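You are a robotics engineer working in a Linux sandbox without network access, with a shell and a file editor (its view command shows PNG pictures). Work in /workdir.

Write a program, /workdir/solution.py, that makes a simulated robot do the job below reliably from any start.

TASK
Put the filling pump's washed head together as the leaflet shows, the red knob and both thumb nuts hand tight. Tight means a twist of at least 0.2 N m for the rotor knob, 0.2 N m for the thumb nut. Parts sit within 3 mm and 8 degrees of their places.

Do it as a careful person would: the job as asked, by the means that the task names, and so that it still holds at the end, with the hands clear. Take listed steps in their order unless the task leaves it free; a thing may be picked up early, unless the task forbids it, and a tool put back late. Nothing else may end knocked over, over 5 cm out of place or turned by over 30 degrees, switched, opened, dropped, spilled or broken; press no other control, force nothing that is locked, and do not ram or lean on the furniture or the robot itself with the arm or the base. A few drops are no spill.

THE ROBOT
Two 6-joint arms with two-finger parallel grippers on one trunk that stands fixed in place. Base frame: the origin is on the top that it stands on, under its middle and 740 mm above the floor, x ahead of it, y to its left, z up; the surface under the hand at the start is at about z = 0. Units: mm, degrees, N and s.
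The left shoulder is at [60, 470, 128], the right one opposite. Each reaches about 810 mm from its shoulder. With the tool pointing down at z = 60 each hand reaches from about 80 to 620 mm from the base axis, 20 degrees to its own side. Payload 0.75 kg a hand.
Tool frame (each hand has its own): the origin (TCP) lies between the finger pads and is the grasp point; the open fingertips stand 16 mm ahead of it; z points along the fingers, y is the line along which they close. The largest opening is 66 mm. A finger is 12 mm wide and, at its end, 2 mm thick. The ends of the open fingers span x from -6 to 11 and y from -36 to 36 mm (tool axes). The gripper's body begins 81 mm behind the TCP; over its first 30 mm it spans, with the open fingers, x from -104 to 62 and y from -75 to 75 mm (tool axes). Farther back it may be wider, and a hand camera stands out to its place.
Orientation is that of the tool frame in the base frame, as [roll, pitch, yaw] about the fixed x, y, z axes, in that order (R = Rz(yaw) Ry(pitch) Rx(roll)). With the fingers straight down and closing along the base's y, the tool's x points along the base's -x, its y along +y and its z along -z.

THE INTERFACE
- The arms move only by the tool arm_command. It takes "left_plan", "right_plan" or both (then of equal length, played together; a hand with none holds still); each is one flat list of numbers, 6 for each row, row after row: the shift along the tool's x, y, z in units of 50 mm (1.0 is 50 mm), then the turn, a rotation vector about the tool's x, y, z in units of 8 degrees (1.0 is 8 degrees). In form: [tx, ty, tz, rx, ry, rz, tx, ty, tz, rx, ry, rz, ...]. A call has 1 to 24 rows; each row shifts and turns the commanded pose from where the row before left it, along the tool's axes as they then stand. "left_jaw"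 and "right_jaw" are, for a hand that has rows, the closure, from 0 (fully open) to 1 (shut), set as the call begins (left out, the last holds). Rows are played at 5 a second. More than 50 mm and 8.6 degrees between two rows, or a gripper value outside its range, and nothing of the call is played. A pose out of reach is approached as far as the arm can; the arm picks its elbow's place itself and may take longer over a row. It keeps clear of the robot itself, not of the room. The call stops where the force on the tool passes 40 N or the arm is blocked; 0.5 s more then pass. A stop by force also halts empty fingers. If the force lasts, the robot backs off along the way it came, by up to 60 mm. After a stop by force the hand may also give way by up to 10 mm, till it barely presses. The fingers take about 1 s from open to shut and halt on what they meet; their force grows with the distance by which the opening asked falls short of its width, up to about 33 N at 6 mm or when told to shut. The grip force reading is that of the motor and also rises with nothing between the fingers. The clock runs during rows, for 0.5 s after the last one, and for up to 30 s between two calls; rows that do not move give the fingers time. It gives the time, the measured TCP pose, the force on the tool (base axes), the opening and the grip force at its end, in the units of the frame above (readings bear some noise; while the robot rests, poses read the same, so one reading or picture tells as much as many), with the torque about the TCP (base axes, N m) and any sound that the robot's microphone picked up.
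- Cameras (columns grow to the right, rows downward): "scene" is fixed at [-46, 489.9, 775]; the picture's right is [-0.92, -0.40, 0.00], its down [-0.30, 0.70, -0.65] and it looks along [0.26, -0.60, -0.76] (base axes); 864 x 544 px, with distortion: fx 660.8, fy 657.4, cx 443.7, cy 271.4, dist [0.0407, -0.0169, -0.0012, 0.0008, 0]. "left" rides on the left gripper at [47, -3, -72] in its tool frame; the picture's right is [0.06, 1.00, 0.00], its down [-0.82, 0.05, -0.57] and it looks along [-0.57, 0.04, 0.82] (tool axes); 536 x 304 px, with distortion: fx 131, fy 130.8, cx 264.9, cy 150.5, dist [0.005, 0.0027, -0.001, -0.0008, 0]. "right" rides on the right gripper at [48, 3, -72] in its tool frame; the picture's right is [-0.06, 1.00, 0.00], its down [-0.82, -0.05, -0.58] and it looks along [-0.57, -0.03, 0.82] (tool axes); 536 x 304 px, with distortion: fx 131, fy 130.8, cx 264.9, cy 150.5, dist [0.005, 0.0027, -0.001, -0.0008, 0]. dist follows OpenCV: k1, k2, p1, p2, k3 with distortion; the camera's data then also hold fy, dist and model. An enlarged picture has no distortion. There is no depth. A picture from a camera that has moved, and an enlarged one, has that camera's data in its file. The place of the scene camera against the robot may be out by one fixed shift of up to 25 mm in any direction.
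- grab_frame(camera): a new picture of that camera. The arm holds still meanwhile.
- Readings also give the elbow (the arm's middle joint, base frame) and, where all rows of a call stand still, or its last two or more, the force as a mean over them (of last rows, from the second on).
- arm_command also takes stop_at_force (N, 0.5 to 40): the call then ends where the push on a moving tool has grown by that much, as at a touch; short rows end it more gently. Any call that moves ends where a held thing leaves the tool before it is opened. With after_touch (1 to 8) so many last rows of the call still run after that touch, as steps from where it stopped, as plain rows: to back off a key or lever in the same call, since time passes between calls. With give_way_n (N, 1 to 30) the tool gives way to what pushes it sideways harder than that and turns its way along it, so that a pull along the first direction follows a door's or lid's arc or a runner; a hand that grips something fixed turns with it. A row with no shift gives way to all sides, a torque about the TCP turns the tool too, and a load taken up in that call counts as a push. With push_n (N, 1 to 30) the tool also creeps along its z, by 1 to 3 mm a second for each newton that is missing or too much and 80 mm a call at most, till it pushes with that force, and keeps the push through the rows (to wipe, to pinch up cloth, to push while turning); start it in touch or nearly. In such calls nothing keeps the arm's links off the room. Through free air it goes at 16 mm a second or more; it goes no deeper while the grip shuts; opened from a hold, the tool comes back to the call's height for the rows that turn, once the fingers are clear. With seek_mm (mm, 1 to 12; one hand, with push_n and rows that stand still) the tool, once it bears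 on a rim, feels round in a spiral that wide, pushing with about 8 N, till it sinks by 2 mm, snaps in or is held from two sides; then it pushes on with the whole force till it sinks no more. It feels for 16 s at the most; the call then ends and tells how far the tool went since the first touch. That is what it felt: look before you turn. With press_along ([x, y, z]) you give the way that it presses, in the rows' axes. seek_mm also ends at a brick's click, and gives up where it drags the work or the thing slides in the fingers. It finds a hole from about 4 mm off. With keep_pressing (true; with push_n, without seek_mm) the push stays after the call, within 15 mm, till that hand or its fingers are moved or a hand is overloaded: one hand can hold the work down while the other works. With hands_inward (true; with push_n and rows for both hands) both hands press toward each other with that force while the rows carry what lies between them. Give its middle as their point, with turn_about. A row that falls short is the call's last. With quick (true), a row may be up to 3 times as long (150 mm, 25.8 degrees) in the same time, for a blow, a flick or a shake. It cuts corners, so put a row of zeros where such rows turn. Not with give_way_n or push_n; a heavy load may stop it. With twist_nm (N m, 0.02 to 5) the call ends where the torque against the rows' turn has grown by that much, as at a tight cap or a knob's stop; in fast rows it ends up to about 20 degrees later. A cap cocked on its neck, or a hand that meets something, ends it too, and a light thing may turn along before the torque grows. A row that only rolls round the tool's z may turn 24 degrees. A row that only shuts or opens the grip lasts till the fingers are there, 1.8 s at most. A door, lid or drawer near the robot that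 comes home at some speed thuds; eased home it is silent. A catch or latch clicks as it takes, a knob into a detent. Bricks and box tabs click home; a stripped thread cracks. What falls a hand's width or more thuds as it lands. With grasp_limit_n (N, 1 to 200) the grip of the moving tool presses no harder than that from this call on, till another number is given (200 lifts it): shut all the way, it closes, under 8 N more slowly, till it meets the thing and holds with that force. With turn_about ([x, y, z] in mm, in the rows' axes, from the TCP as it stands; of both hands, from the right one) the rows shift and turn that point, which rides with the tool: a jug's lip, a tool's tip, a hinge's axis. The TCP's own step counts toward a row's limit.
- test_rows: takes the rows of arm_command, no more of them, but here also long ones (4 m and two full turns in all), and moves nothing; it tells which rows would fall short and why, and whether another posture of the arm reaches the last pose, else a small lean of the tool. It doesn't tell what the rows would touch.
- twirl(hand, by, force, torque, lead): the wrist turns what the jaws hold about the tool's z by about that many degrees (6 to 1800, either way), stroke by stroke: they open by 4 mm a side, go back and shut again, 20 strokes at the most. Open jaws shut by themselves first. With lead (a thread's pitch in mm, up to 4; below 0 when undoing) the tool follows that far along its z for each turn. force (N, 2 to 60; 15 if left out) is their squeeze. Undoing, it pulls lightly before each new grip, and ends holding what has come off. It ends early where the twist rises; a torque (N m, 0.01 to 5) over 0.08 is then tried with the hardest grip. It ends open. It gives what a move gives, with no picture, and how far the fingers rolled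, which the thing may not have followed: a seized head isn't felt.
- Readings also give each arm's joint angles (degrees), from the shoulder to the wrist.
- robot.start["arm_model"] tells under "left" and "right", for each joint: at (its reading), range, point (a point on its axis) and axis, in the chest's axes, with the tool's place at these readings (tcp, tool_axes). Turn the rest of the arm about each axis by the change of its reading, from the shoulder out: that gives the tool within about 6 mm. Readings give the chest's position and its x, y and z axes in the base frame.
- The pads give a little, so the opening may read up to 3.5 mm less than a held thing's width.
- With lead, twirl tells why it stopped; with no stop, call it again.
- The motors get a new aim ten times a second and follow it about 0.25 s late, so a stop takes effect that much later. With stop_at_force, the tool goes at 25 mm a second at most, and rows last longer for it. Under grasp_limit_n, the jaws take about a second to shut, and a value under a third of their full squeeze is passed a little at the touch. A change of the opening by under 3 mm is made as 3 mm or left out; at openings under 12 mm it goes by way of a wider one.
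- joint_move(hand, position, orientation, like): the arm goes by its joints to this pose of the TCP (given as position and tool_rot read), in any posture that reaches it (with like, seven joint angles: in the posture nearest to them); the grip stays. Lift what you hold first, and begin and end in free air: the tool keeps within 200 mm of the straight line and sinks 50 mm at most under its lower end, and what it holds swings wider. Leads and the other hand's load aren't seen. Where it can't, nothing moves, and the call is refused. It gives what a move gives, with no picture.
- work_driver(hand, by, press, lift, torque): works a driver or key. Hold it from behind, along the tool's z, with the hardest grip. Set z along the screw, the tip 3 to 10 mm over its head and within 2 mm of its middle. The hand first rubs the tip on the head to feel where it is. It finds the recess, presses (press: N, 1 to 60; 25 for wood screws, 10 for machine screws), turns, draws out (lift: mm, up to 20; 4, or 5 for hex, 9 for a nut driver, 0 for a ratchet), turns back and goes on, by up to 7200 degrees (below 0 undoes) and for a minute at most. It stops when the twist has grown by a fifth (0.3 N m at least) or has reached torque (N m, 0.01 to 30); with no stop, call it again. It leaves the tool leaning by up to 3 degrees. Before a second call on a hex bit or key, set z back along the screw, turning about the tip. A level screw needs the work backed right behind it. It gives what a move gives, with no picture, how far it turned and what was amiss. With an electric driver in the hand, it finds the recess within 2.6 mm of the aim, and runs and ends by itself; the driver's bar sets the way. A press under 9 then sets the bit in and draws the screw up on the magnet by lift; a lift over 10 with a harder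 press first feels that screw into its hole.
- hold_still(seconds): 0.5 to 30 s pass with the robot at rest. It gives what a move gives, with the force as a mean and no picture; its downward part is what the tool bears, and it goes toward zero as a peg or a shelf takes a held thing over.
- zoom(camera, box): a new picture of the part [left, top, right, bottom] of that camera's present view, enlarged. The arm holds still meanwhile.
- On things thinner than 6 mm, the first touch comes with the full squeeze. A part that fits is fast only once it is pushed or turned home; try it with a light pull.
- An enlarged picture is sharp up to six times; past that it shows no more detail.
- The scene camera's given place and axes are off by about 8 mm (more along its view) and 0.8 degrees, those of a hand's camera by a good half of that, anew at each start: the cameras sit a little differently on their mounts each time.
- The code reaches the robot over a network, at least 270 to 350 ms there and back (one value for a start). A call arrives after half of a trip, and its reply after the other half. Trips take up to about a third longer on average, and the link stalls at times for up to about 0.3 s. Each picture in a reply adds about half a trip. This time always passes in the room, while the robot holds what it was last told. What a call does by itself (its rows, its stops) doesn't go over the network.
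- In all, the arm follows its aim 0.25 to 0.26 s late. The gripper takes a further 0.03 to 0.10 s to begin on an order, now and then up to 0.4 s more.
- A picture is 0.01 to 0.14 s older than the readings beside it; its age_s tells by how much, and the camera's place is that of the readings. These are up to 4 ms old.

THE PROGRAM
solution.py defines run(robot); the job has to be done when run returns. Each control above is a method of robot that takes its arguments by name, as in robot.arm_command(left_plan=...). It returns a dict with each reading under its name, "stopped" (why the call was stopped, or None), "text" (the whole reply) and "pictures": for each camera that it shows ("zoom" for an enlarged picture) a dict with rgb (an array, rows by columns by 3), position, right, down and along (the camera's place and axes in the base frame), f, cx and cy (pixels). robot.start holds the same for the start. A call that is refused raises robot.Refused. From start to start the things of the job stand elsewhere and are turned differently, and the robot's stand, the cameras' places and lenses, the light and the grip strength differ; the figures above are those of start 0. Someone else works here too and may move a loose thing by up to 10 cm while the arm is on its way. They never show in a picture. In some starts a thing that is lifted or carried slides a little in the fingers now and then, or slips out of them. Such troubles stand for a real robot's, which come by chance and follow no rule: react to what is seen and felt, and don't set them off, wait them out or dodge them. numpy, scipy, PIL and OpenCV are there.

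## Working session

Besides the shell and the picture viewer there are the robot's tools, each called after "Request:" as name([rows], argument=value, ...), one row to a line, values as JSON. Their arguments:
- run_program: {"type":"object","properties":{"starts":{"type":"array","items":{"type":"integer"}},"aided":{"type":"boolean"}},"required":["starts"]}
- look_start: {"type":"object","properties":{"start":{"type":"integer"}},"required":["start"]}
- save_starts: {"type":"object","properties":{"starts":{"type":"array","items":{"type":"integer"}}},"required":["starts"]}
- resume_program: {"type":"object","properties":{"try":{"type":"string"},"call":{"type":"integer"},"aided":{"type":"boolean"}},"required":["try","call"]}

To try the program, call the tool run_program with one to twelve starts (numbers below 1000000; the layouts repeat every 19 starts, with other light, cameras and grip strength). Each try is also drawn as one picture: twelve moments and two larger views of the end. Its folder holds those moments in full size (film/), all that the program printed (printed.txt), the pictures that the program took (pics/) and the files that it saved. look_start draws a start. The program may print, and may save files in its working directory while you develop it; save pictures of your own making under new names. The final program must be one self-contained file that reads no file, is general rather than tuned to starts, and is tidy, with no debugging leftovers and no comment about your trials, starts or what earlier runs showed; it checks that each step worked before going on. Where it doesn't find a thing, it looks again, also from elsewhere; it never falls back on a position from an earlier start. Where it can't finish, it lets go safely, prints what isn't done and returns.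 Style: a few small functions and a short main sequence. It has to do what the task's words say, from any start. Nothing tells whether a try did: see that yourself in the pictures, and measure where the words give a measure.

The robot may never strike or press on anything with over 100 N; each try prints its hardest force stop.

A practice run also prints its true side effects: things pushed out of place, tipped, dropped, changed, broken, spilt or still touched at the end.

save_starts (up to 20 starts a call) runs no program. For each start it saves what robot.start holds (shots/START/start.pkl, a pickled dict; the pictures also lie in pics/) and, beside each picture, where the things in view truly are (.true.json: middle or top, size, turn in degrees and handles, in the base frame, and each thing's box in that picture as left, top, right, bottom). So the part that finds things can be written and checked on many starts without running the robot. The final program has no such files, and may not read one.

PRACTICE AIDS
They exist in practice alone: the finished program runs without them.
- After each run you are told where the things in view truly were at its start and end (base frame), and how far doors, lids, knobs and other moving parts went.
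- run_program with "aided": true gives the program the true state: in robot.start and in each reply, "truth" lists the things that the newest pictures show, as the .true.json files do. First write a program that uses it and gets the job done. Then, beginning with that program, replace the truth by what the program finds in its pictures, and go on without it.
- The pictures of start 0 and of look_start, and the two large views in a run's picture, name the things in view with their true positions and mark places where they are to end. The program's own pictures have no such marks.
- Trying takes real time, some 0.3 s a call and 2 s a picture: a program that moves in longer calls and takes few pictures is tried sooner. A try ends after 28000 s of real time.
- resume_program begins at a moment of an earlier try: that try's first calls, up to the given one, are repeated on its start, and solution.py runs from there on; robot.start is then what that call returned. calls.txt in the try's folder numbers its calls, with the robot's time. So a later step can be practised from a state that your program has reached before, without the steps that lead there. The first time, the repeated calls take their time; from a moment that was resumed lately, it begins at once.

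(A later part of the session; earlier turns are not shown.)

```bash
cd /workdir; cat dev/p6_plan.py dev/p7_cell.py
```

```text
# ---------------------------------------------------------------- choosing a grasp

FINGER = np.array([[-81, -33, 25, 8, 42], [-50, -25, 21, 6, 42], [-35, -20, 18, 5, 25], [16, -1.4, 8.5, 0, 1.6]])
HOUSING = np.array([p for x, y, z in [((-35, 30), (-75, 75), (-125, -81)), ((-104, -35), (-23, 23), (-140, -81)),
                                      ((30, 64), (-12, 12), (-95, -66))]
                    for p in product(np.linspace(*x, 4), np.linspace(*y, 5), z)])
STANDS = Model([(0, 500, disc(50))]
               + [(0, height, disc(r, 60, y)) for height, r in ((20, 108), (140, 75)) for y in (470, -470)], 50)
SPARE = 10  # how much wider than a part the fingers open
HOVER = 12  # how far over its guides a part is lined up
WORST = 150  # the cost from which a plan isn't tried


@lru_cache
def hand_points(gap):
    """Points all over the hand and where its fingertips close, and the room that each should have."""
    points = [HOUSING]
    for z in (16, 12, 8, 3, -3, -10, -18, -26, -35, -43, -50, -65, -81):
        x0, x1, y0, y1 = (np.interp(z, FINGER[:, 0], c) for c in FINGER.T[1:])
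        points += [list(product(np.linspace(x0, x1, 4), (side * (y0 + gap / 2), side * (y1 + gap / 2)), [z]))
                   for side in (1, -1)]
    points = np.vstack(points)
    closing = list(product(np.linspace(-3, 10, 5), (gap / 2 - 3.5, 3.5 - gap / 2), (15, 10)))
    return np.vstack([points, closing]), np.r_[2.5 + 0.08 * (16 - points[:, 2]), np.ones(len(closing))]


def crowding(points, room, obstacles):
    """A cost for points that come too near the table or other things."""
    gaps = [points[:, 2] + 0.5]
    for model, X in obstacles:
        if norm(points - carry(X, model.middle), axis=1).min() < model.radius + 10:
            gaps.append(model.distance(carry(inv(X), points)) + (0.5 if model is BOARD else 0))
    return sum(max((room - gap).max(), 0) ** 2 for gap in gaps)


def awkwardness(arm, T, rise, gap, obstacles):
    """A cost for having the hand at T, with this opening, and lifting it by rise mm."""
    cost = (tilt_of(T @ DOWN) / 30) ** 2
    wrist = carry(T, -HAND * UP)
    if T[2, 2] > -0.3 or (wrist[0] < 65 and wrist[1] * arm.sign < 90):
        return np.inf
    for P in (T, moved(T, UP * rise)):
        q = joints(arm.shoulder, P)
        spare = np.minimum(q - JOINT_RANGE[0], JOINT_RANGE[1] - q)
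        if spare.min() < 0:
            return np.inf
        cost += np.maximum(1 - spare / [10, 10, 26, 30, 10, 25], 0) ** 2 @ [3, 3, 7, 3, 3, 3] + (q[3] / 90) ** 2
    points, room = hand_points(gap)
    return cost + crowding(carry(T, points), room, obstacles)


@dataclass
class Grasp:
    tool: np.ndarray    # the tool's pose in the part's frame
    lean: float         # the angle between the fingers and the part's axis
    cost: float


def grasps(kind):
    pad = pose((0 if kind.screwed else -3, 0, kind.depth - 16))
    leans = (0, 10, 20, 30) + tuple(range(40, 151, 10)) * (kind.fits is ANY)
    return [Grasp(pose(kind.hold, UP * yaw) @ about("y", lean) @ DOWN @ pad, abs(lean),
                  8 * (kind.broad and yaw == BEHIND))
            for yaw in kind.grips for lean in sorted({*leans, *np.negative(leans)})]


def alike(thing):
    """The poses that a part's present one can't be told from; a round part gets a level y axis."""
    kind, X = thing.kind, thing.pose
    if kind.fits is not ANY or not 8 < tilt_of(X) < 172:
        return [X]
    X = X @ about("z", np.degrees(np.arctan2(X[2, 1], X[2, 0])))
    flipped = moved(X, turn=X[:3, 1] * 180, pivot=thing.middle)
    return [X, flipped] if kind is ROLLER and tilt_of(X) > 60 else [X]


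@dataclass
class Plan:
    cost: float
    arm: Arm = None
    start: np.ndarray = None
    grasp: Grasp = None
    goal: np.ndarray = None
    final: bool = False

    @property
    def tool(self):
        return self.start @ self.grasp.tool


def best_plan(arms, thing, obstacles, bias, goals, rise, lean_cost):
    """The best way to take a part to one of the goals (each a cost and a pose), which it meets from rise mm above."""
    picks = [Plan(awkwardness(arm, X @ grasp.tool, 25, thing.kind.width + SPARE, obstacles + [thing.solid])
                  + grasp.cost + lean_cost(grasp.lean) + bias(arm, X @ grasp.tool), arm, X, grasp)
             for arm, X, grasp in product(arms, alike(thing), grasps(thing.kind)) if lean_cost(grasp.lean) < np.inf]
    best, known = Plan(WORST), {}
    for pick in sorted(picks, key=lambda p: p.cost):
        plans = []
        for cost, goal in goals:
            if pick.cost + cost < best.cost:
                T = goal @ pick.grasp.tool
                key = (pick.arm, *np.round(T.ravel(), 2))
                if key not in known:
                    known[key] = awkwardness(pick.arm, T, rise, thing.kind.width + 6, obstacles)
                plans.append(replace(pick, cost=pick.cost + cost + known[key], goal=goal))
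        plans = sorted((plan for plan in plans if plan.cost < best.cost), key=lambda p: p.cost)[:3]
        if plans and pick.arm.reaches(pick.tool):
            best = next((plan for plan in plans if plan.arm.reaches(plan.goal @ plan.grasp.tool)), best)
    return best


# ---------------------------------------------------------------- the table as the robot knows it

TILES = [(x, y, 3) for x in range(-110, 550, 70) for y in range(-420, 421, 70)]
LEDGE = [(x, y, DECK) for x in (-55, 0, 55) for y in (-57, 57)]  # where a part can be stood on the pump
OUTLOOKS = [(x, y) for y in (-215, 215) for x in (350, 270, 190, 115)]
MORE_OUTLOOKS = [(350, 0), (260, 0), (170, 0)] + [(x, side * y) for side in (1, -1) for x, y in
                                                  ((35, 215), (-45, 215), (330, 400), (230, 400))]
POSSIBLE, LIKELY, SURE = 0.5, 0.56, 0.64  # shares of a part's edges that the pictures show


class Cell:
    def __init__(self, robot):
        self.robot, self.arms = robot, [Arm(robot, "right"), Arm(robot, "left")]
        self.pump, self.leaflet, self.board, self.loose, self.fitted = None, [], [], [], []
        self.last_seen = {}  # for each kind, where one was last lost sight of
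        self.chosen, self.failed = pose(), []  # the tool's pose in the latest grasp, and in those that came to nothing

    def head(self):
        """The pump's posts and what has been fitted to them, in the pump's frame."""
        return [(POSTS, pose())] + [thing.solid for thing in self.fitted]

    def spot(self, kind):
        """Where on the pump the next part of this kind goes."""
        count = sum(thing.kind is kind for thing in self.fitted)
        return pose((*{ROLLER: PINS, NUT: STUDS}.get(kind, [(0, 0)])[count], kind.seat))

    def solids(self, but=None):
        built = [(model, self.pump @ X) for model, X in [(BODY, pose())] + self.head()]
        return built + self.board + [thing.solid for thing in self.loose if thing is not but]

    def obstacles(self, but):
        return self.solids(but) + self.leaflet + [(STANDS, pose())]

    def use(self, arm):
        """Get the other arm out of this one's way."""
        for other in self.arms:
            if other is not arm:
                other.park()
        return arm

    def handiest(self, point):
        """The arm that reaches a point with ease; if both do, the one that is down there already."""
        costs = [max(norm((point - arm.shoulder)[:2]), 520) - (arm.tool[2, 3] < 185) for arm in self.arms]
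        return self.use(self.arms[np.argmin(costs)])

    def clear_hands(self):
        """Open and lift any hand that is down among the things."""
        for arm in self.arms:
            arm.relax()
            if arm.tool[2, 3] < TRAVEL_HEIGHT - 40:
                with suppress(Trouble):
                    arm.grip(min(arm.gap + 8, 66))
                    arm.rise(40)

    def find_pump(self):
        for arm in self.arms:
            arm.relax()
            arm.find_fingers()
            arm.park()
        view = overview(self.robot)
        for guess, _ in locate_pump(view)[:3]:
            with suppress(Trouble):
                self.pump = calibrate(self.arms, guess)
                view.camera[:3, 3] += carry(self.pump, PUMP.middle) - carry(guess, PUMP.middle)
                self.leaflet = locate_leaflet(view)
                return
        raise Trouble("the pump wasn't found")

    def follow_pump(self, arm, blockers=(), wide=False, turn=1.0):
        """Measure the pump afresh, since it slides when it is pushed; its yaw may change by about that turn."""
        reach, guesses = (36, spread(self.pump, yaws=range(-9, 10, 3))) if wide else (12, [self.pump])
        view, head = arm.look(carry(self.pump, POSTS.points), reach * 2 / 3), Group(self.head())
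        X, score = match(view, head, guesses, reach, 0.6, blockers, (3, 0.05, 0.05, turn), keep=12)[0]
        if score > 0.33 and len(view.contour(head, X, blockers)[0]) > 90:
            self.pump = X

    def find_board(self):
        arm = self.use(self.arms[1])
        arm.travel(pose((215, 215, 270)) @ DOWN)
        view = arm.look([(60, 50, 0), (60, 380, 0), (440, 215, 0)])
        guesses = spread(pose((250, 215, 0)), range(-105, 106, 30), yaws=range(-18, 19, 3))
        X, score = match(view, BOARD, guesses, 17, 2.0, self.solids(), (9, 1, 0.2, 3), keep=12)[0]
        self.board = [(BOARD, pose((*X[:2, 3], 0), UP * turn_of(X)[2]))] * bool(score > 0.35)

    def scan(self, x, y, kinds, found):
        """Add to found the parts of these kinds that a hand sees from high over that place, each seen twice."""
        arm = self.use(self.arms[int(y >= 0)])
        arm.travel(pose((x, y, TRAVEL_HEIGHT)) @ DOWN, 66)
        view = arm.look([(x - 100, y - 180, 10), (x - 100, y + 180, 10), (x + 70, y, 10)], 2)
        fitted = [Thing(thing.kind, self.pump @ thing.pose) for thing in self.fitted]
        head = [(side, 10, min(thing.middle[2] + 5, 110)) for thing in fitted[-1:] for side in (-30, 30)]
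        spots = np.vstack([TILES, carry(self.pump, LEDGE + [(-45, 0, DECK), (45, 0, DECK)] + head)])
        for kind in kinds:
            sure = [thing for thing in fitted + self.loose + found if thing.kind is kind and thing.score > SURE]
            finds = search(view, kind, spots, 40, [(BODY, self.pump)] + self.leaflet)
            for thing in sift(finds, sure, SEQUENCE + KINDS, 0.45):
                if not any(map(thing.overlaps, self.loose + sure)):
                    seen = inspect(arm, thing, [], 8)
                    found.append(replace(seen, score=0.35 * thing.score + 0.65 * seen.score - self.doubt(seen)))

    def doubt(self, thing):
        """What speaks against a find: a nut on its edge looks like much else, and grasps there may have failed."""
        failures = sum(norm(T[:3, 3] - thing.middle) < 20 for T in self.failed)
        return 0.06 * (thing.kind is NUT and 60 < tilt_of(thing.pose) < 120) + 0.02 * failures

    def survey(self):
        found = []
        for x, y in OUTLOOKS:
            self.scan(x, y, KINDS, found)
        self.loose = sift(found, [], SEQUENCE, LIKELY)

    def find(self, kind):
        """A loose part of this kind; if none is known, it is looked for, first where it was lost."""
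        found, wanted = [], SEQUENCE[len(self.fitted):]
        best = np.add(self.last_seen.get(kind, (200, 200))[:2], (30, 0))
        for x, y in sorted(OUTLOOKS + MORE_OUTLOOKS, key=lambda at: norm((at - best) * (1.5, 1))):
            if not any(thing.kind is kind for thing in self.loose):
                self.scan(x, y, [kind], found)
                self.loose = sift(found, self.loose, wanted, SURE)
        self.loose = sift(found, self.loose, [kind], POSSIBLE)
        for thing in self.loose:
            if thing.kind is kind:
                return thing
        raise Trouble(f"no {kind.name} was found")

    def lose(self, thing):
        self.loose.remove(thing)
        self.last_seen[thing.kind] = thing.middle
```

```bash
cd /workdir; cat dev/p8_work.py; cat dev/e_drop.py; cat dev/hook.py
```

```text
# ---------------------------------------------------------------- taking a part

def clearings(arm, thing, obstacles):
    """Where a part can lie on the bare table with its top toward the arm, each with a cost for the lack of room."""
    spots = np.array([(x, y, 3) for x in range(110, 400, 25) for y in range(-40, 320, 25)])
    room = np.min([model.distance(carry(inv(X), spots)) + 30 * (model is BOARD) for model, X in obstacles], 0)
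    lying = pose(UP * thing.kind.width / 2) @ about("y", -90) @ pose(-thing.kind.model.middle)
    return [(20 - room[i] / 10, pose(spots[i] * [1, 1, 0], UP * (heading(arm, spots[i]) + yaw)) @ lying)
            for i in np.argsort(-room)[:4] for yaw in (-30, 0, 30)]


def choose(cell, thing, loyalty=0):
    """Plan to fit a part at once if that goes well; else to stand it on the pump, or to lay it where there is room.

    A grasp that the hand is poised for costs less by the loyalty; one that has failed costs more."""
    def bias(arm, T):
        return 12 * sum(close(T, failed) for failed in cell.failed) - loyalty * close(arm.tool, moved(T, UP * 30))

    kind, obstacles = thing.kind, cell.obstacles(but=thing)
    seats = [(0, cell.pump @ cell.spot(kind) @ about("z", yaw)) for yaw in kind.fits]
    take_to = partial(best_plan, cell.arms, thing, obstacles, bias)
    plans = [take_to(seats, kind.entry - kind.seat + HOVER, lambda lean: (lean / 15) ** 2 if lean <= 30 else np.inf)]
    plans[0].final = True
    if plans[0].cost > 6 and len(kind.fits) > 1:
        free = [at for at in LEDGE if kind is not NUT or at[1] < 0]
        ledges = [(6, cell.pump @ pose(at, UP * yaw)) for at in free for yaw in ANY[::2]]
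        plans.append(take_to(ledges, 20, lambda lean: 0 if lean < 75 else np.inf))
    if min(plan.cost for plan in plans) > 25 and tilt_of(thing.pose) > 60:
        plans.append(take_to(clearings(cell.arms[1], thing, obstacles), 20, lambda lean: 0))
    plan = min(plans, key=lambda p: p.cost)
    if not plan.arm:
        cell.lose(thing)
        raise Trouble(f"the {kind.name} is out of reach")
    cell.chosen = plan.tool
    return plan


def approach(cell, thing):
    """Hover over a part, and look and plan again until the plan holds."""
    plan = choose(cell, thing)
    for loyalty in (1, 4, 12, 30):
        cell.use(plan.arm).travel(moved(plan.tool, UP * 30), thing.kind.width + SPARE)
        seen = inspect(plan.arm, thing, cell.solids(but=thing), 15)
        if seen.score < 0.43:
            cell.lose(thing)
            raise Trouble(f"the {thing.kind.name} isn't where it was")
        thing.pose = seen.pose
        plan = choose(cell, thing, loyalty)
        if close(plan.arm.tool, moved(plan.tool, UP * 30)):
            return plan
    raise Trouble(f"no steady way to grip the {thing.kind.name}")


class Load:
    """A part in a hand, from its pick-up until it is let go."""

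    def __init__(self, cell, thing, plan):
        self.cell, self.thing, self.kind, self.plan, self.arm = cell, thing, thing.kind, plan, plan.arm
        self.held = inv(plan.grasp.tool)

    @property
    def pose(self):
        return self.arm.tool @ self.held

    def caught(self):
        return abs(self.arm.gap + 1 - self.kind.width) < 3.5

    def pick(self):
        arm, T = self.arm, self.plan.tool
        arm.move(moved(T, UP * 25), moved(T, UP * 14), step=6, gap=self.kind.width + SPARE)
        arm.move(moved(T, UP * 6), step=4)
        arm.settle(T, 1.5, 2, 3)
        self.held = inv(arm.tool) @ self.plan.start
        self.held[1, 3] -= carry(self.held, self.kind.hold)[1]
        arm.grip(0)
        if not self.caught():
            raise Trouble(f"the {self.kind.name} wasn't caught")
        self.cell.loose.remove(self.thing)
        arm.rise(35)
        self.look()

    def look(self):
        """Measure how the part lies in the fingers; if it isn't plainly as it was, it is looked for more widely."""
        kind, fits = self.kind, []
        view = self.arm.look(carry(self.pose, kind.model.points), 6)
        for slides, leans in [((-3, 0, 3), (-8, 0, 8)), (range(-9, 10, 3), range(-40, 41, 10))]:
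            guesses = [self.arm.tool @ moved(self.held, UP * z, (0, lean, 0), carry(self.held, kind.hold))
                       for z in slides for lean in leans]
            if not fits or fits[0][1] < 0.55:
                fits += match(view, kind.model, guesses, max(slides) + 3, 0.4, [], (4, 4, 8, 8), keep=5)
        X, score = max(fits, key=lambda fit: fit[1])
        if score < 0.35 or not self.caught():
            raise Trouble(f"the {kind.name} isn't seen in the hand")
        self.held = inv(self.arm.tool) @ X

    def set_down(self, goal):
        self.arm.travel(moved(goal, UP * 20) @ inv(self.held))
        with suppress(Trouble):
            self.look()
        for height in (10, 4, 0, -2):
            if (self.pose - goal)[2, 3] > 0 and not self.arm.bears:
                self.arm.move(moved(goal, UP * height) @ inv(self.held), step=4)
        self.cell.loose.insert(0, Thing(self.kind, goal))
        self.let_go(35)

    def let_go(self, lift):
        self.arm.grip(max(self.arm.gap, self.kind.width) + 7)
        self.arm.rise(lift)
        self.arm.relax()

    def give_up(self):
        """Put the part back if it is still held; else remember where the hand lost it."""
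        self.arm.relax()
        if self.thing in self.cell.loose:
            self.let_go(35)
        elif self.arm.gap > 5 and self.arm.reply[self.arm.side + "_grip_force"] > 5:
            self.set_down(self.plan.start)
        else:
            self.cell.last_seen[self.kind] = self.arm.tool[:3, 3]


# ---------------------------------------------------------------- putting a part on its guides

class Fitting:
    """A held part on its way onto its guides."""

    def __init__(self, load):
        self.load, self.kind, self.arm, self.cell = load, load.kind, load.arm, load.cell
        self.spot, self.entry = inv(load.cell.pump) @ load.plan.goal, self.kind.entry - self.kind.seat

    def tool_at(self, height):
        return moved(self.cell.pump @ self.spot, UP * height) @ inv(self.load.held)

    @property
    def offset(self):
        """Where the part is from its seat."""
        return (self.load.pose - self.cell.pump @ self.spot)[:3, 3]

    @property
    def height(self):
        return self.offset[2]

    def look(self):
        """Measure the held part and the pump from one place."""
        self.load.look()
        self.cell.follow_pump(self.arm, [(self.kind.model, self.load.pose)], turn=0.02 if self.kind.broad else 1)
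        if norm(turn_of(self.load.plan.grasp.tool @ self.load.held)) > 25 and self.kind.fits is not ANY:
            raise Trouble(f"the {self.kind.name} has slipped in the fingers")

    def line_up(self):
        self.arm.travel(self.tool_at(self.entry + HOVER))
        self.look()
        self.arm.move(self.tool_at(self.entry + 7), step=4)
        self.look()
        self.arm.settle(self.tool_at(self.entry + 4), 0.7, 2.5, 5)

    def lower(self, to):
        """Go down step by step. Tells whether the part got there without being held up."""
        aim = self.height
        with suppress(Trouble):
            while self.height > to + 1 and aim > to - 4:
                aim = max(aim - (4 if aim > self.entry - 6 or aim < to + 8 else 7), to - 4)
                self.arm.move(self.tool_at(aim), step=10)
                if self.height > aim + 7 or norm(self.offset[:2]) > 3 or self.arm.bears:
                    break
        askew = max(norm(self.offset[:2]) - 1, 0) * self.kind.screwed  # then it may only lean on the thread's tip
        return self.height < to + 2.5 - 2 * askew

    def seek(self):
        """Feel round for the way in. That bends the arm, so a part that has sunk only a little is measured again."""
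        self.arm.command(np.zeros((2, 6)), push_n=6, seek_mm=3, press_along=(-UP @ self.arm.tool[:3, :3]).tolist())
        self.arm.relax()
        if self.kind.screwed:
            self.look()

    def slide_on(self):
        """Slide the part home or, if it is screwed, onto the tip of its thread, and let go of it."""
        depth = self.entry - 3.8 if self.kind.screwed else 0
        for turn in (0, 2.5, -5):
            self.spot = self.spot @ about("z", turn * (self.kind is DISC))  # the rotor has some play on its shaft
            self.line_up()
            if self.lower(depth) or self.seek() or self.lower(depth):
                return self.load.let_go(self.entry - depth + 20)
            self.arm.rise(self.entry + HOVER - self.height)
        raise Trouble(f"the {self.kind.name} doesn't go on")


def check(cell, kind, arm=None):
    """The next part of a kind, if it is seen on its guides: by a hand that is there already, or from two sides."""
    thread = (kind.entry - kind.seat) * kind.screwed
    for roll in [None] * bool(arm) + [40, -40]:
        middle = carry(cell.pump @ cell.spot(kind), kind.model.middle)
        if roll:
            arm = cell.handiest(middle)
            arm.travel(viewpoint(arm, middle, 100, 15, roll=roll))
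        halfway = cell.spot(kind) @ pose(UP * thread / 2)
        cell.follow_pump(arm, [(kind.model, cell.pump @ halfway)], wide=bool(roll))
        meant = Thing(kind, cell.pump @ halfway)
        cell.loose = [thing for thing in cell.loose if not (thing.kind is kind and thing.overlaps(meant))]
        seen = inspect(arm, meant, cell.solids(), 8)
        miss = inv(meant.pose) @ seen.pose
        if seen.score > 0.45 and norm(miss[:2, 3]) < 3 and abs(miss[2, 3]) < 3 + thread / 2 and norm(turn_of(miss)) < 7:
            return seen
    cell.loose[:0] = [seen] * bool(seen.score > 0.55)
    return None


def preview(cell, plan):
    """Measure the pump from straight above, with the empty hand turned as it will be when it brings the part."""
    T = plan.goal @ plan.grasp.tool
    cell.use(plan.arm).travel(moved(T, carry(cell.pump, UP * 190) - T[:3, 3]), 30)
    for wide in (True, False):
        cell.follow_pump(plan.arm, wide=wide)


def put_on(cell, kind):
    """Fetch a part, changing the grip on it as often as needed, and put it on the pump. Gives the arm that did it."""
    for _ in range(5):
        thing = cell.find(kind)
        if kind.broad:
            preview(cell, choose(cell, thing))
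        load = Load(cell, thing, approach(cell, thing))
        try:
            load.pick()
            if load.plan.final:
                Fitting(load).slide_on()
                return load.arm
            load.set_down(load.plan.goal)
        except Trouble:
            load.give_up()
            raise
    raise Trouble(f"no good grip on the {kind.name}")


# ---------------------------------------------------------------- screwing

STROKE = 160        # the wrist turns from minus to plus this angle
LIGHT, FIRM = 10, 200
ENOUGH, AMPLE = 0.27, 0.3  # N m as read; both leave room for the wrist's own friction


def over(arm, thing):
    """The tool's pose at the start of a stroke: upright, unless the arm has to lean it a little to reach."""
    for lean in range(7):
        T = viewpoint(arm, carry(thing.pose, thing.kind.hold), 16 - thing.kind.depth, lean)
        if joints(arm.shoulder, T)[2] > 23:
            break
    return T @ about("z", -STROKE - joints(arm.shoulder, T)[5])


def regrip(arm, thing):
    """Open, turn the wrist back and centre the fingers on a part that sits on its thread."""
    arm.grip(thing.kind.width + SPARE)
    arm.move(moved(arm.tool, UP * max(thing.points[:, 2].max() + 18 - arm.tool[2, 3], 0)))
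    arm.roll(-STROKE)
    seen = inspect(arm, thing, [], 10)
    if seen.score < 0.35:
        raise Trouble(f"the {thing.kind.name} isn't seen on its thread")
    thing.pose = pose(seen.pose[:3, 3])
    arm.move(moved(over(arm, thing), UP * 8), step=5)
    arm.settle(over(arm, thing), 1.3, 2, 4)


def squeeze(arm, thing, force):
    arm.grip(0, force)
    if abs(arm.gap + 1 - thing.kind.width) > 3.5:
        raise Trouble(f"the {thing.kind.name} isn't on its thread")


def tighten(arm):
    """Turn on until the twist is ample or the stroke ends. Gives the greatest twist."""
    twists = [0]
    if not arm.roll(STROKE - 40, 7, twist_nm=0.2):
        while max(twists) < AMPLE and len(twists) < 7 and arm.aim[5] < STROKE:
            arm.roll(arm.aim[5] + 5)
            twists.append(arm.twist)
    return max(twists)


def screw_home(cell, thing):
    """Run a part down with a light grip, then tighten it until a fresh, firm grip finds it tight and seated."""
    arm = cell.handiest(thing.middle)
    arm.travel(moved(over(arm, thing), UP * 25), thing.kind.width + SPARE)
    near_seat, tight = False, 0
    for _ in range(20):
        regrip(arm, thing)
        left = thing.pose[2, 3] - thing.kind.seat
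        near_seat = left < (3.5 if near_seat else 2)
        squeeze(arm, thing, FIRM if near_seat else LIGHT)
        if near_seat:
            tight = tight + 1 if tighten(arm) > ENOUGH else 0
        else:
            near_seat = not arm.roll(STROKE, twist_nm=0.1)
        if tight == 2:
            break
    arm.grip(thing.kind.width + SPARE)
    arm.rise(35)
    if tight < 2:
        raise Trouble(f"the {thing.kind.name} isn't tight")


# ---------------------------------------------------------------- the job

def fit(cell, kind):
    """Put the next part in its place, trying again when something goes wrong."""
    cell.failed = []
    for attempt in range(8):
        try:
            thing = attempt and check(cell, kind) or check(cell, kind, put_on(cell, kind))
            if not thing:
                cell.last_seen[kind] = cell.pump[:3, 3]
                raise Trouble(f"the {kind.name} doesn't sit in its place")
            if kind.screwed:
                screw_home(cell, thing)
            cell.fitted.append(Thing(kind, cell.spot(kind)))
            return
        except Trouble as trouble:
            print(f"trying again: {trouble}")
            cell.failed.append(cell.chosen)
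            cell.clear_hands()
    raise Trouble(f"the {kind.name} couldn't be fitted")


def run(robot):
    cell = Cell(robot)
    try:
        cell.find_pump()
        cell.find_board()
        cell.survey()
        for kind in SEQUENCE:
            fit(cell, kind)
    except (Trouble, robot.Refused) as trouble:
        print(f"{trouble}; not done:", ", ".join(kind.name for kind in SEQUENCE[len(cell.fitted):]))
    with suppress(Trouble, robot.Refused):
        cell.clear_hands()
        for arm in cell.arms:
            arm.park()
def fetch(cell, kind):
    cell.failed = []
    for attempt in range(3):
        try:
            for _ in range(5):
                thing = cell.find(kind)
                load = Load(cell, thing, approach(cell, thing))
                try:
                    load.pick()
                    if load.plan.final:
                        return load
                    load.set_down(load.plan.goal)
                except Trouble:
                    load.give_up()
                    raise
        except Trouble:
            cell.failed.append(cell.chosen); cell.clear_hands()

def tell(cell, kind, tag):
    cell.robot.grab_frame(camera='scene')
    log('  ', tag, kind.name, tr(kind.name))

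def drop(cell, load, rng):
    arm = load.arm
    T = lifted(arm.tool)
    T = moved(T, np.r_[(cell.pump[:2, 3] - T[:2, 3]) * rng.uniform(0, .35), -rng.uniform(0, 40)])
    down = np.sign((inv(arm.tool) @ load.pose @ np.r_[load.kind.model.middle, 1])[0])
    lean = -down * rng.uniform(10, 35) if load.kind.broad else rng.uniform(-25, 25)
    arm.move(moved(arm.tool, UP * 80), T @ about('y', lean))
    with suppress(Trouble):
        arm.move(moved(arm.tool, np.r_[(cell.pump[:2, 3] - T[:2, 3]) * .4, 30]), gap=66)
    cell.last_seen[load.kind] = arm.tool[:3, 3]
    arm.relax(); arm.park()
    tell(cell, load.kind, 'DROPPED')

def experiment(robot):
    cell = Cell(robot); cell.find_pump(); cell.find_board(); cell.survey()
    rng = np.random.default_rng(int(abs(cell.pump[0, 3]) * 1000))
    for kind in KINDS_TRIED:
        ck(cell, kind.name[-3:]); log('=====', kind.name, _S['t'])
        load = fetch(cell, kind)
        if not load: log('  NOFETCH', kind.name); continue
        for t in cell.loose:
            if t.kind is kind: t.kind = replace(kind)
        try: drop(cell, load, rng)
        except Trouble: cell.clear_hands(); continue
        ck(cell, kind.name[-3:] + '2')
        load = fetch(cell, kind)
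        if load:
            tell(cell, kind, 'RECOVERED')
            with suppress(Trouble): load.set_down(load.plan.start)
        else: tell(cell, kind, 'LOST')
        for t in cell.loose: t.kind = {k.name: k for k in KINDS}[t.kind.name]
KINDS_TRIED = [NUT, KNOB, ROTOR, TRACK, COVER]


# ================= development hook =================
import re, pickle as _pk, time as _tm, os as _os
np.set_printoptions(suppress=True, linewidth=220, precision=1)
_LOG = open('log.txt', 'w', buffering=1)
_S = dict(n=0, view=None, img=None, t=0, truth=None, call=0)
_STD = {'t', 'truth', 'chest position', 'chest axes'} | {f'{s}_{k}' for s in ('left', 'right') for k in ('position', 'tool_rot', 'contact_force', 'torque', 'finger_gap', 'grip_force', 'joint angles', 'elbow', 'mean_force')}
def log(*a): print(*a, file=_LOG)
def _flush():
    if _S['img'] is not None: cv2.imwrite(f"v{_S['n']:03}.jpg", _S['img'], [1, 88])
class _Proxy:
    def __init__(s, r): s._r = r; s.start = r.start; s.Refused = r.Refused; _S['truth'] = r.start.get('truth')
    def __getattr__(s, name):
        f = getattr(s._r, name)
        def call(**k):
            r = f(**k); _S['call'] += 1
            if r.get('truth'): _S['truth'] = r['truth']
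            _S['t'] = r.get('t', _S['t'])
            if name == 'test_rows':
                if 'every row' not in r['text']: log(f"  #{_S['call']} test", re.sub(r'row [\d, ]+ ', '', r['text'])[:110])
            elif name != 'zoom':
                side = k.get('hand') or ('left' if 'left_plan' in k else 'right')
                kk = {a.replace('_plan', '').replace('left', 'L').replace('right', 'R'): (len(b) // 6 if a.endswith('plan') else b) for a, b in k.items() if a != 'press_along'}
                extra = [l for l in r['text'].split('\n') if l.split(':')[0] not in _STD and 'joints allow' not in l and '_mean force' not in l]
                log(f"  #{_S['call']} {_S['t']} {name[:5].replace('arm_c', '')}", *[f'{a}={round(b,2) if isinstance(b,float) else b}' for a, b in kk.items()], '|', r.get(side + '_position'), 'F', r.get(side + '_contact_force'), 'M', r.get(side + '_torque'), 'g', r.get(side + '_finger_gap'), r.get(side + '_grip_force'), 'STOP' if r.get('stopped') else '', ' / '.join(extra)[:400])
            return r
        return call
_View_init = View.__init__
def _vi(s, picture, camera):
    _View_init(s, picture, camera); _flush(); _S['n'] += 1; s.n = _S['n']; _S['view'] = s
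    _S['img'] = np.ascontiguousarray(s.rgb[:, :, ::-1]); cv2.putText(_S['img'], str(s.n), (3, 14), 0, .5, (0, 0, 255), 1)
    s.picture = picture
View.__init__ = _vi
_look = Arm.look
def _lk(s, *a, **k):
    v = _look(s, *a, **k)
    _pk.dump(dict(picture={k: (cv2.imencode('.png', x)[1] if k == 'rgb' else x) for k, x in v.picture.items()}, camera=v.camera, tool=s.tool, gap=s.gap, side=s.side, reading=s.reading, mount=s.mount, truth=_S['truth']), open(f'v{v.n:03}.pkl', 'wb'))
    return v
Arm.look = _lk
_depth = [0]
def _name(m):
    for k, v in globals().items():
        if v is m or (isinstance(v, Kind) and v.model is m): return k
    return type(m).__name__
def _shown(view, model, X, sc, bl):
    _S['pts'] = len(view.contour(model, X, bl)[1])
    if view is _S['view']:
        for u in view.contour(model, X, bl)[1]: cv2.circle(_S['img'], tuple((u * 16).astype(int).tolist()), 10, (0, 255, 255) if sc > .5 else (255, 0, 255), -1, cv2.LINE_AA, 4)
        _flush()
    log(f"    v{view.n} {_name(model)} {sc:.2f} n{_S['pts']} at {carry(X, model.middle)} tilt {tilt_of(X):.1f} yaw {np.degrees(np.arctan2(X[1,0],X[0,0])):.1f}")
_match, _refine = match, refine
def match(view, model, guesses, reach, grain=0.7, blockers=(), *a, **k):
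    _depth[0] += 1; out = _match(view, model, guesses, reach, grain, blockers, *a, **k); _depth[0] -= 1
    if not _depth[0]: _shown(view, model, *out[0], blockers)
    return out
def refine(view, model, X, blockers=(), *a, **k):
    out = _refine(view, model, X, blockers, *a, **k)
    if not _depth[0]: _shown(view, model, *out, blockers)
    return out
_search = search
def search(view, *a):
    _depth[0] += 1; out = _search(view, *a); _depth[0] -= 1
    return out
def ck(cell, name):
    st = dict(pump=cell.pump, board=[X for _, X in cell.board], leaflet=[X for _, X in cell.leaflet], loose=[(t.kind.name, t.pose) for t in cell.loose], fitted=[(t.kind.name, t.pose) for t in cell.fitted],
              arms=[{k: v for k, v in a.__dict__.items() if k not in ('robot', 'reply')} for a in cell.arms], call=_S['call'])
    _pk.dump(st, open(f'ck_{name}.pkl', 'wb')); log('CHECKPOINT', name, 'call', _S['call'], 't', _S['t'])
def restore(robot, f):
    st = _pk.load(open(f, 'rb')); K = {k.name: k for k in KINDS}; cell = Cell.__new__(Cell); cell.robot = robot; cell.arms = []; cell.last_seen = {}; cell.chosen = pose(); cell.failed = []; _S['call'] = st['call']
    for d in st['arms']:
        a = Arm.__new__(Arm); a.__dict__.update(d); a.robot = robot; cell.arms.append(a)
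        if a.side + '_position' in robot.start: a.note(robot.start)
    cell.pump = st['pump']; cell.leaflet = [(LEAFLET, X) for X in st.get('leaflet', [])]; cell.board = [(BOARD, X) for X in st['board']]
    cell.loose = [Thing(K[n], X) for n, X in st['loose']]; cell.fitted = [Thing(K[n], X) for n, X in st['fitted']]
    return cell
def show(tag, T): log('   ', tag, T[:3, 3], 'turn', turn_of(T))
def tr(name): return [(t['centre'], t['tilt'], t['yaw']) for t in _S['truth'] or [] if name.split()[-1] in t['name'].split()[-1]]
def _wrapf(owner, name, before=None, after=None):
    d = owner if isinstance(owner, dict) else None
    f = d[name] if d else getattr(owner, name)
    def g(*a, **k):
        if before: before(*a, **k)
        r = f(*a, **k)
        if after: after(r, *a, **k)
        return r
    if d: d[name] = g
    else: setattr(owner, name, g)
_G = globals()
def _off(f): return inv(f.cell.pump @ f.spot) @ f.load.pose
_wrapf(_G, 'fit', lambda cell, kind: (ck(cell, len(cell.fitted)), log('=====', kind.name, _S['t'])), lambda r, c, k: log('  FITTED', k.name, _S['t']))
_wrapf(_G, 'choose', None, lambda p, cell, th, *a: log('  plan', p.arm.side, 'BEHIND' * bool(p.grasp.cost), p.grasp.lean, round(p.cost, 1), 'final' if p.final else p.goal[:3, 3]))
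_wrapf(Load, 'pick', lambda l: log('  pick', l.thing.middle, round(tilt_of(l.thing.pose)), 'truth', min(tr(l.kind.name), key=lambda t: norm(t[0] - l.thing.middle), default=None)))
_wrapf(Load, 'look', None, lambda r, l, *a: log('    held', carry(l.plan.grasp.tool @ l.held, l.kind.hold) - l.kind.hold, turn_of(l.plan.grasp.tool @ l.held), l.arm.gap))
_wrapf(Load, 'give_up', lambda l: log('  GIVE UP', l.arm.gap))
_wrapf(Cell, 'survey', None, lambda r, c: [log('  found', t.kind.name, t.middle, round(t.score, 2), round(tilt_of(t.pose))) for t in c.loose])
_wrapf(Cell, 'follow_pump', lambda c, *a, **k: _S.update(old=c.pump), lambda r, c, arm, *a, **k: log('    pump', arm.side, (inv(_S['old']) @ c.pump)[:3, 3], round(turn_of(inv(_S['old']) @ c.pump)[2], 1), 'z', round(c.pump[2, 3], 1)))
_wrapf(_G, 'check', None, lambda r, c, k, *a: log('  CHECK', k.name, r and ((inv(c.pump @ c.spot(k)) @ r.pose)[:3, 3], round(r.score, 2), round(tilt_of(r.pose), 1))))
_wrapf(Fitting, 'line_up', None, lambda r, f: show('lined', _off(f)))
_wrapf(Fitting, 'lower', None, lambda r, f, *a: show(f'lowered {r}', _off(f)))
_wrapf(Fitting, 'seek', None, lambda r, f, *a: show('SOUGHT', _off(f)))
_wrapf(_G, 'regrip', None, lambda r, arm, th: log('  regrip', arm.side, 'left', round(th.pose[2, 3] - th.kind.seat, 1), 'off', (arm.tool - over(arm, th))[:3, 3], min(tr(th.kind.name), key=lambda t: norm(t[0] - th.middle), default=None), 'elbow', round(arm.reading[2])))
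_wrapf(_G, 'tighten', None, lambda r, arm: log('  TWIST', r, 'at', round(arm.reading[5])))
_wrapf(Arm, 'roll', None, lambda r, arm, *a, **k: log('    tw', round(arm.twist, 2), r))
_wrapf(_G, 'inspect', None, lambda r, arm, th, bl, reach: th.score < 1 and log('    INSP', th.kind.name, th.middle, round(th.score, 2), round(tilt_of(th.pose)), '->', r.middle, round(r.score, 2), round(tilt_of(r.pose))))
def _ti(s, *a): Exception.__init__(s, *a); 'torque grew' in a[0] or 'sank' in a[0] or log('  TROUBLE', *a)
Trouble.__init__ = _ti
_run = globals().get('run')
def run(robot):
    t = _tm.time()
    try: (globals().get('experiment') or _run)(_Proxy(robot))
    except Exception as e:
        import traceback; log(traceback.format_exc()); print('CRASH', repr(e))
    finally: _flush(); log('real', round(_tm.time() - t), 'cpu', round(_tm.process_time()))
def _mv(r, s, *poses, **k):
    if k.get('step', 45) <= 6 and norm((s.tool - poses[-1])[:3, 3]) > 7: log('    BIGMISS', s.side, (s.tool - poses[-1])[:3, 3])
    if k.get('step', 45) <= 6 and _S.get('joints'):
        g = joints(s.shoulder, poses[-1]) - s.zero_error
        with np.printoptions(precision=2): log('       miss', s.reading - g, 'lead', s.aim - s.reading + s.sag(s.reading), 'lag', s.lag[0, :5], s.lag[1, :5], 'xyz', np.round((s.tool - poses[-1])[:3, 3], 1))
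_wrapf(Arm, 'move', None, _mv)
```

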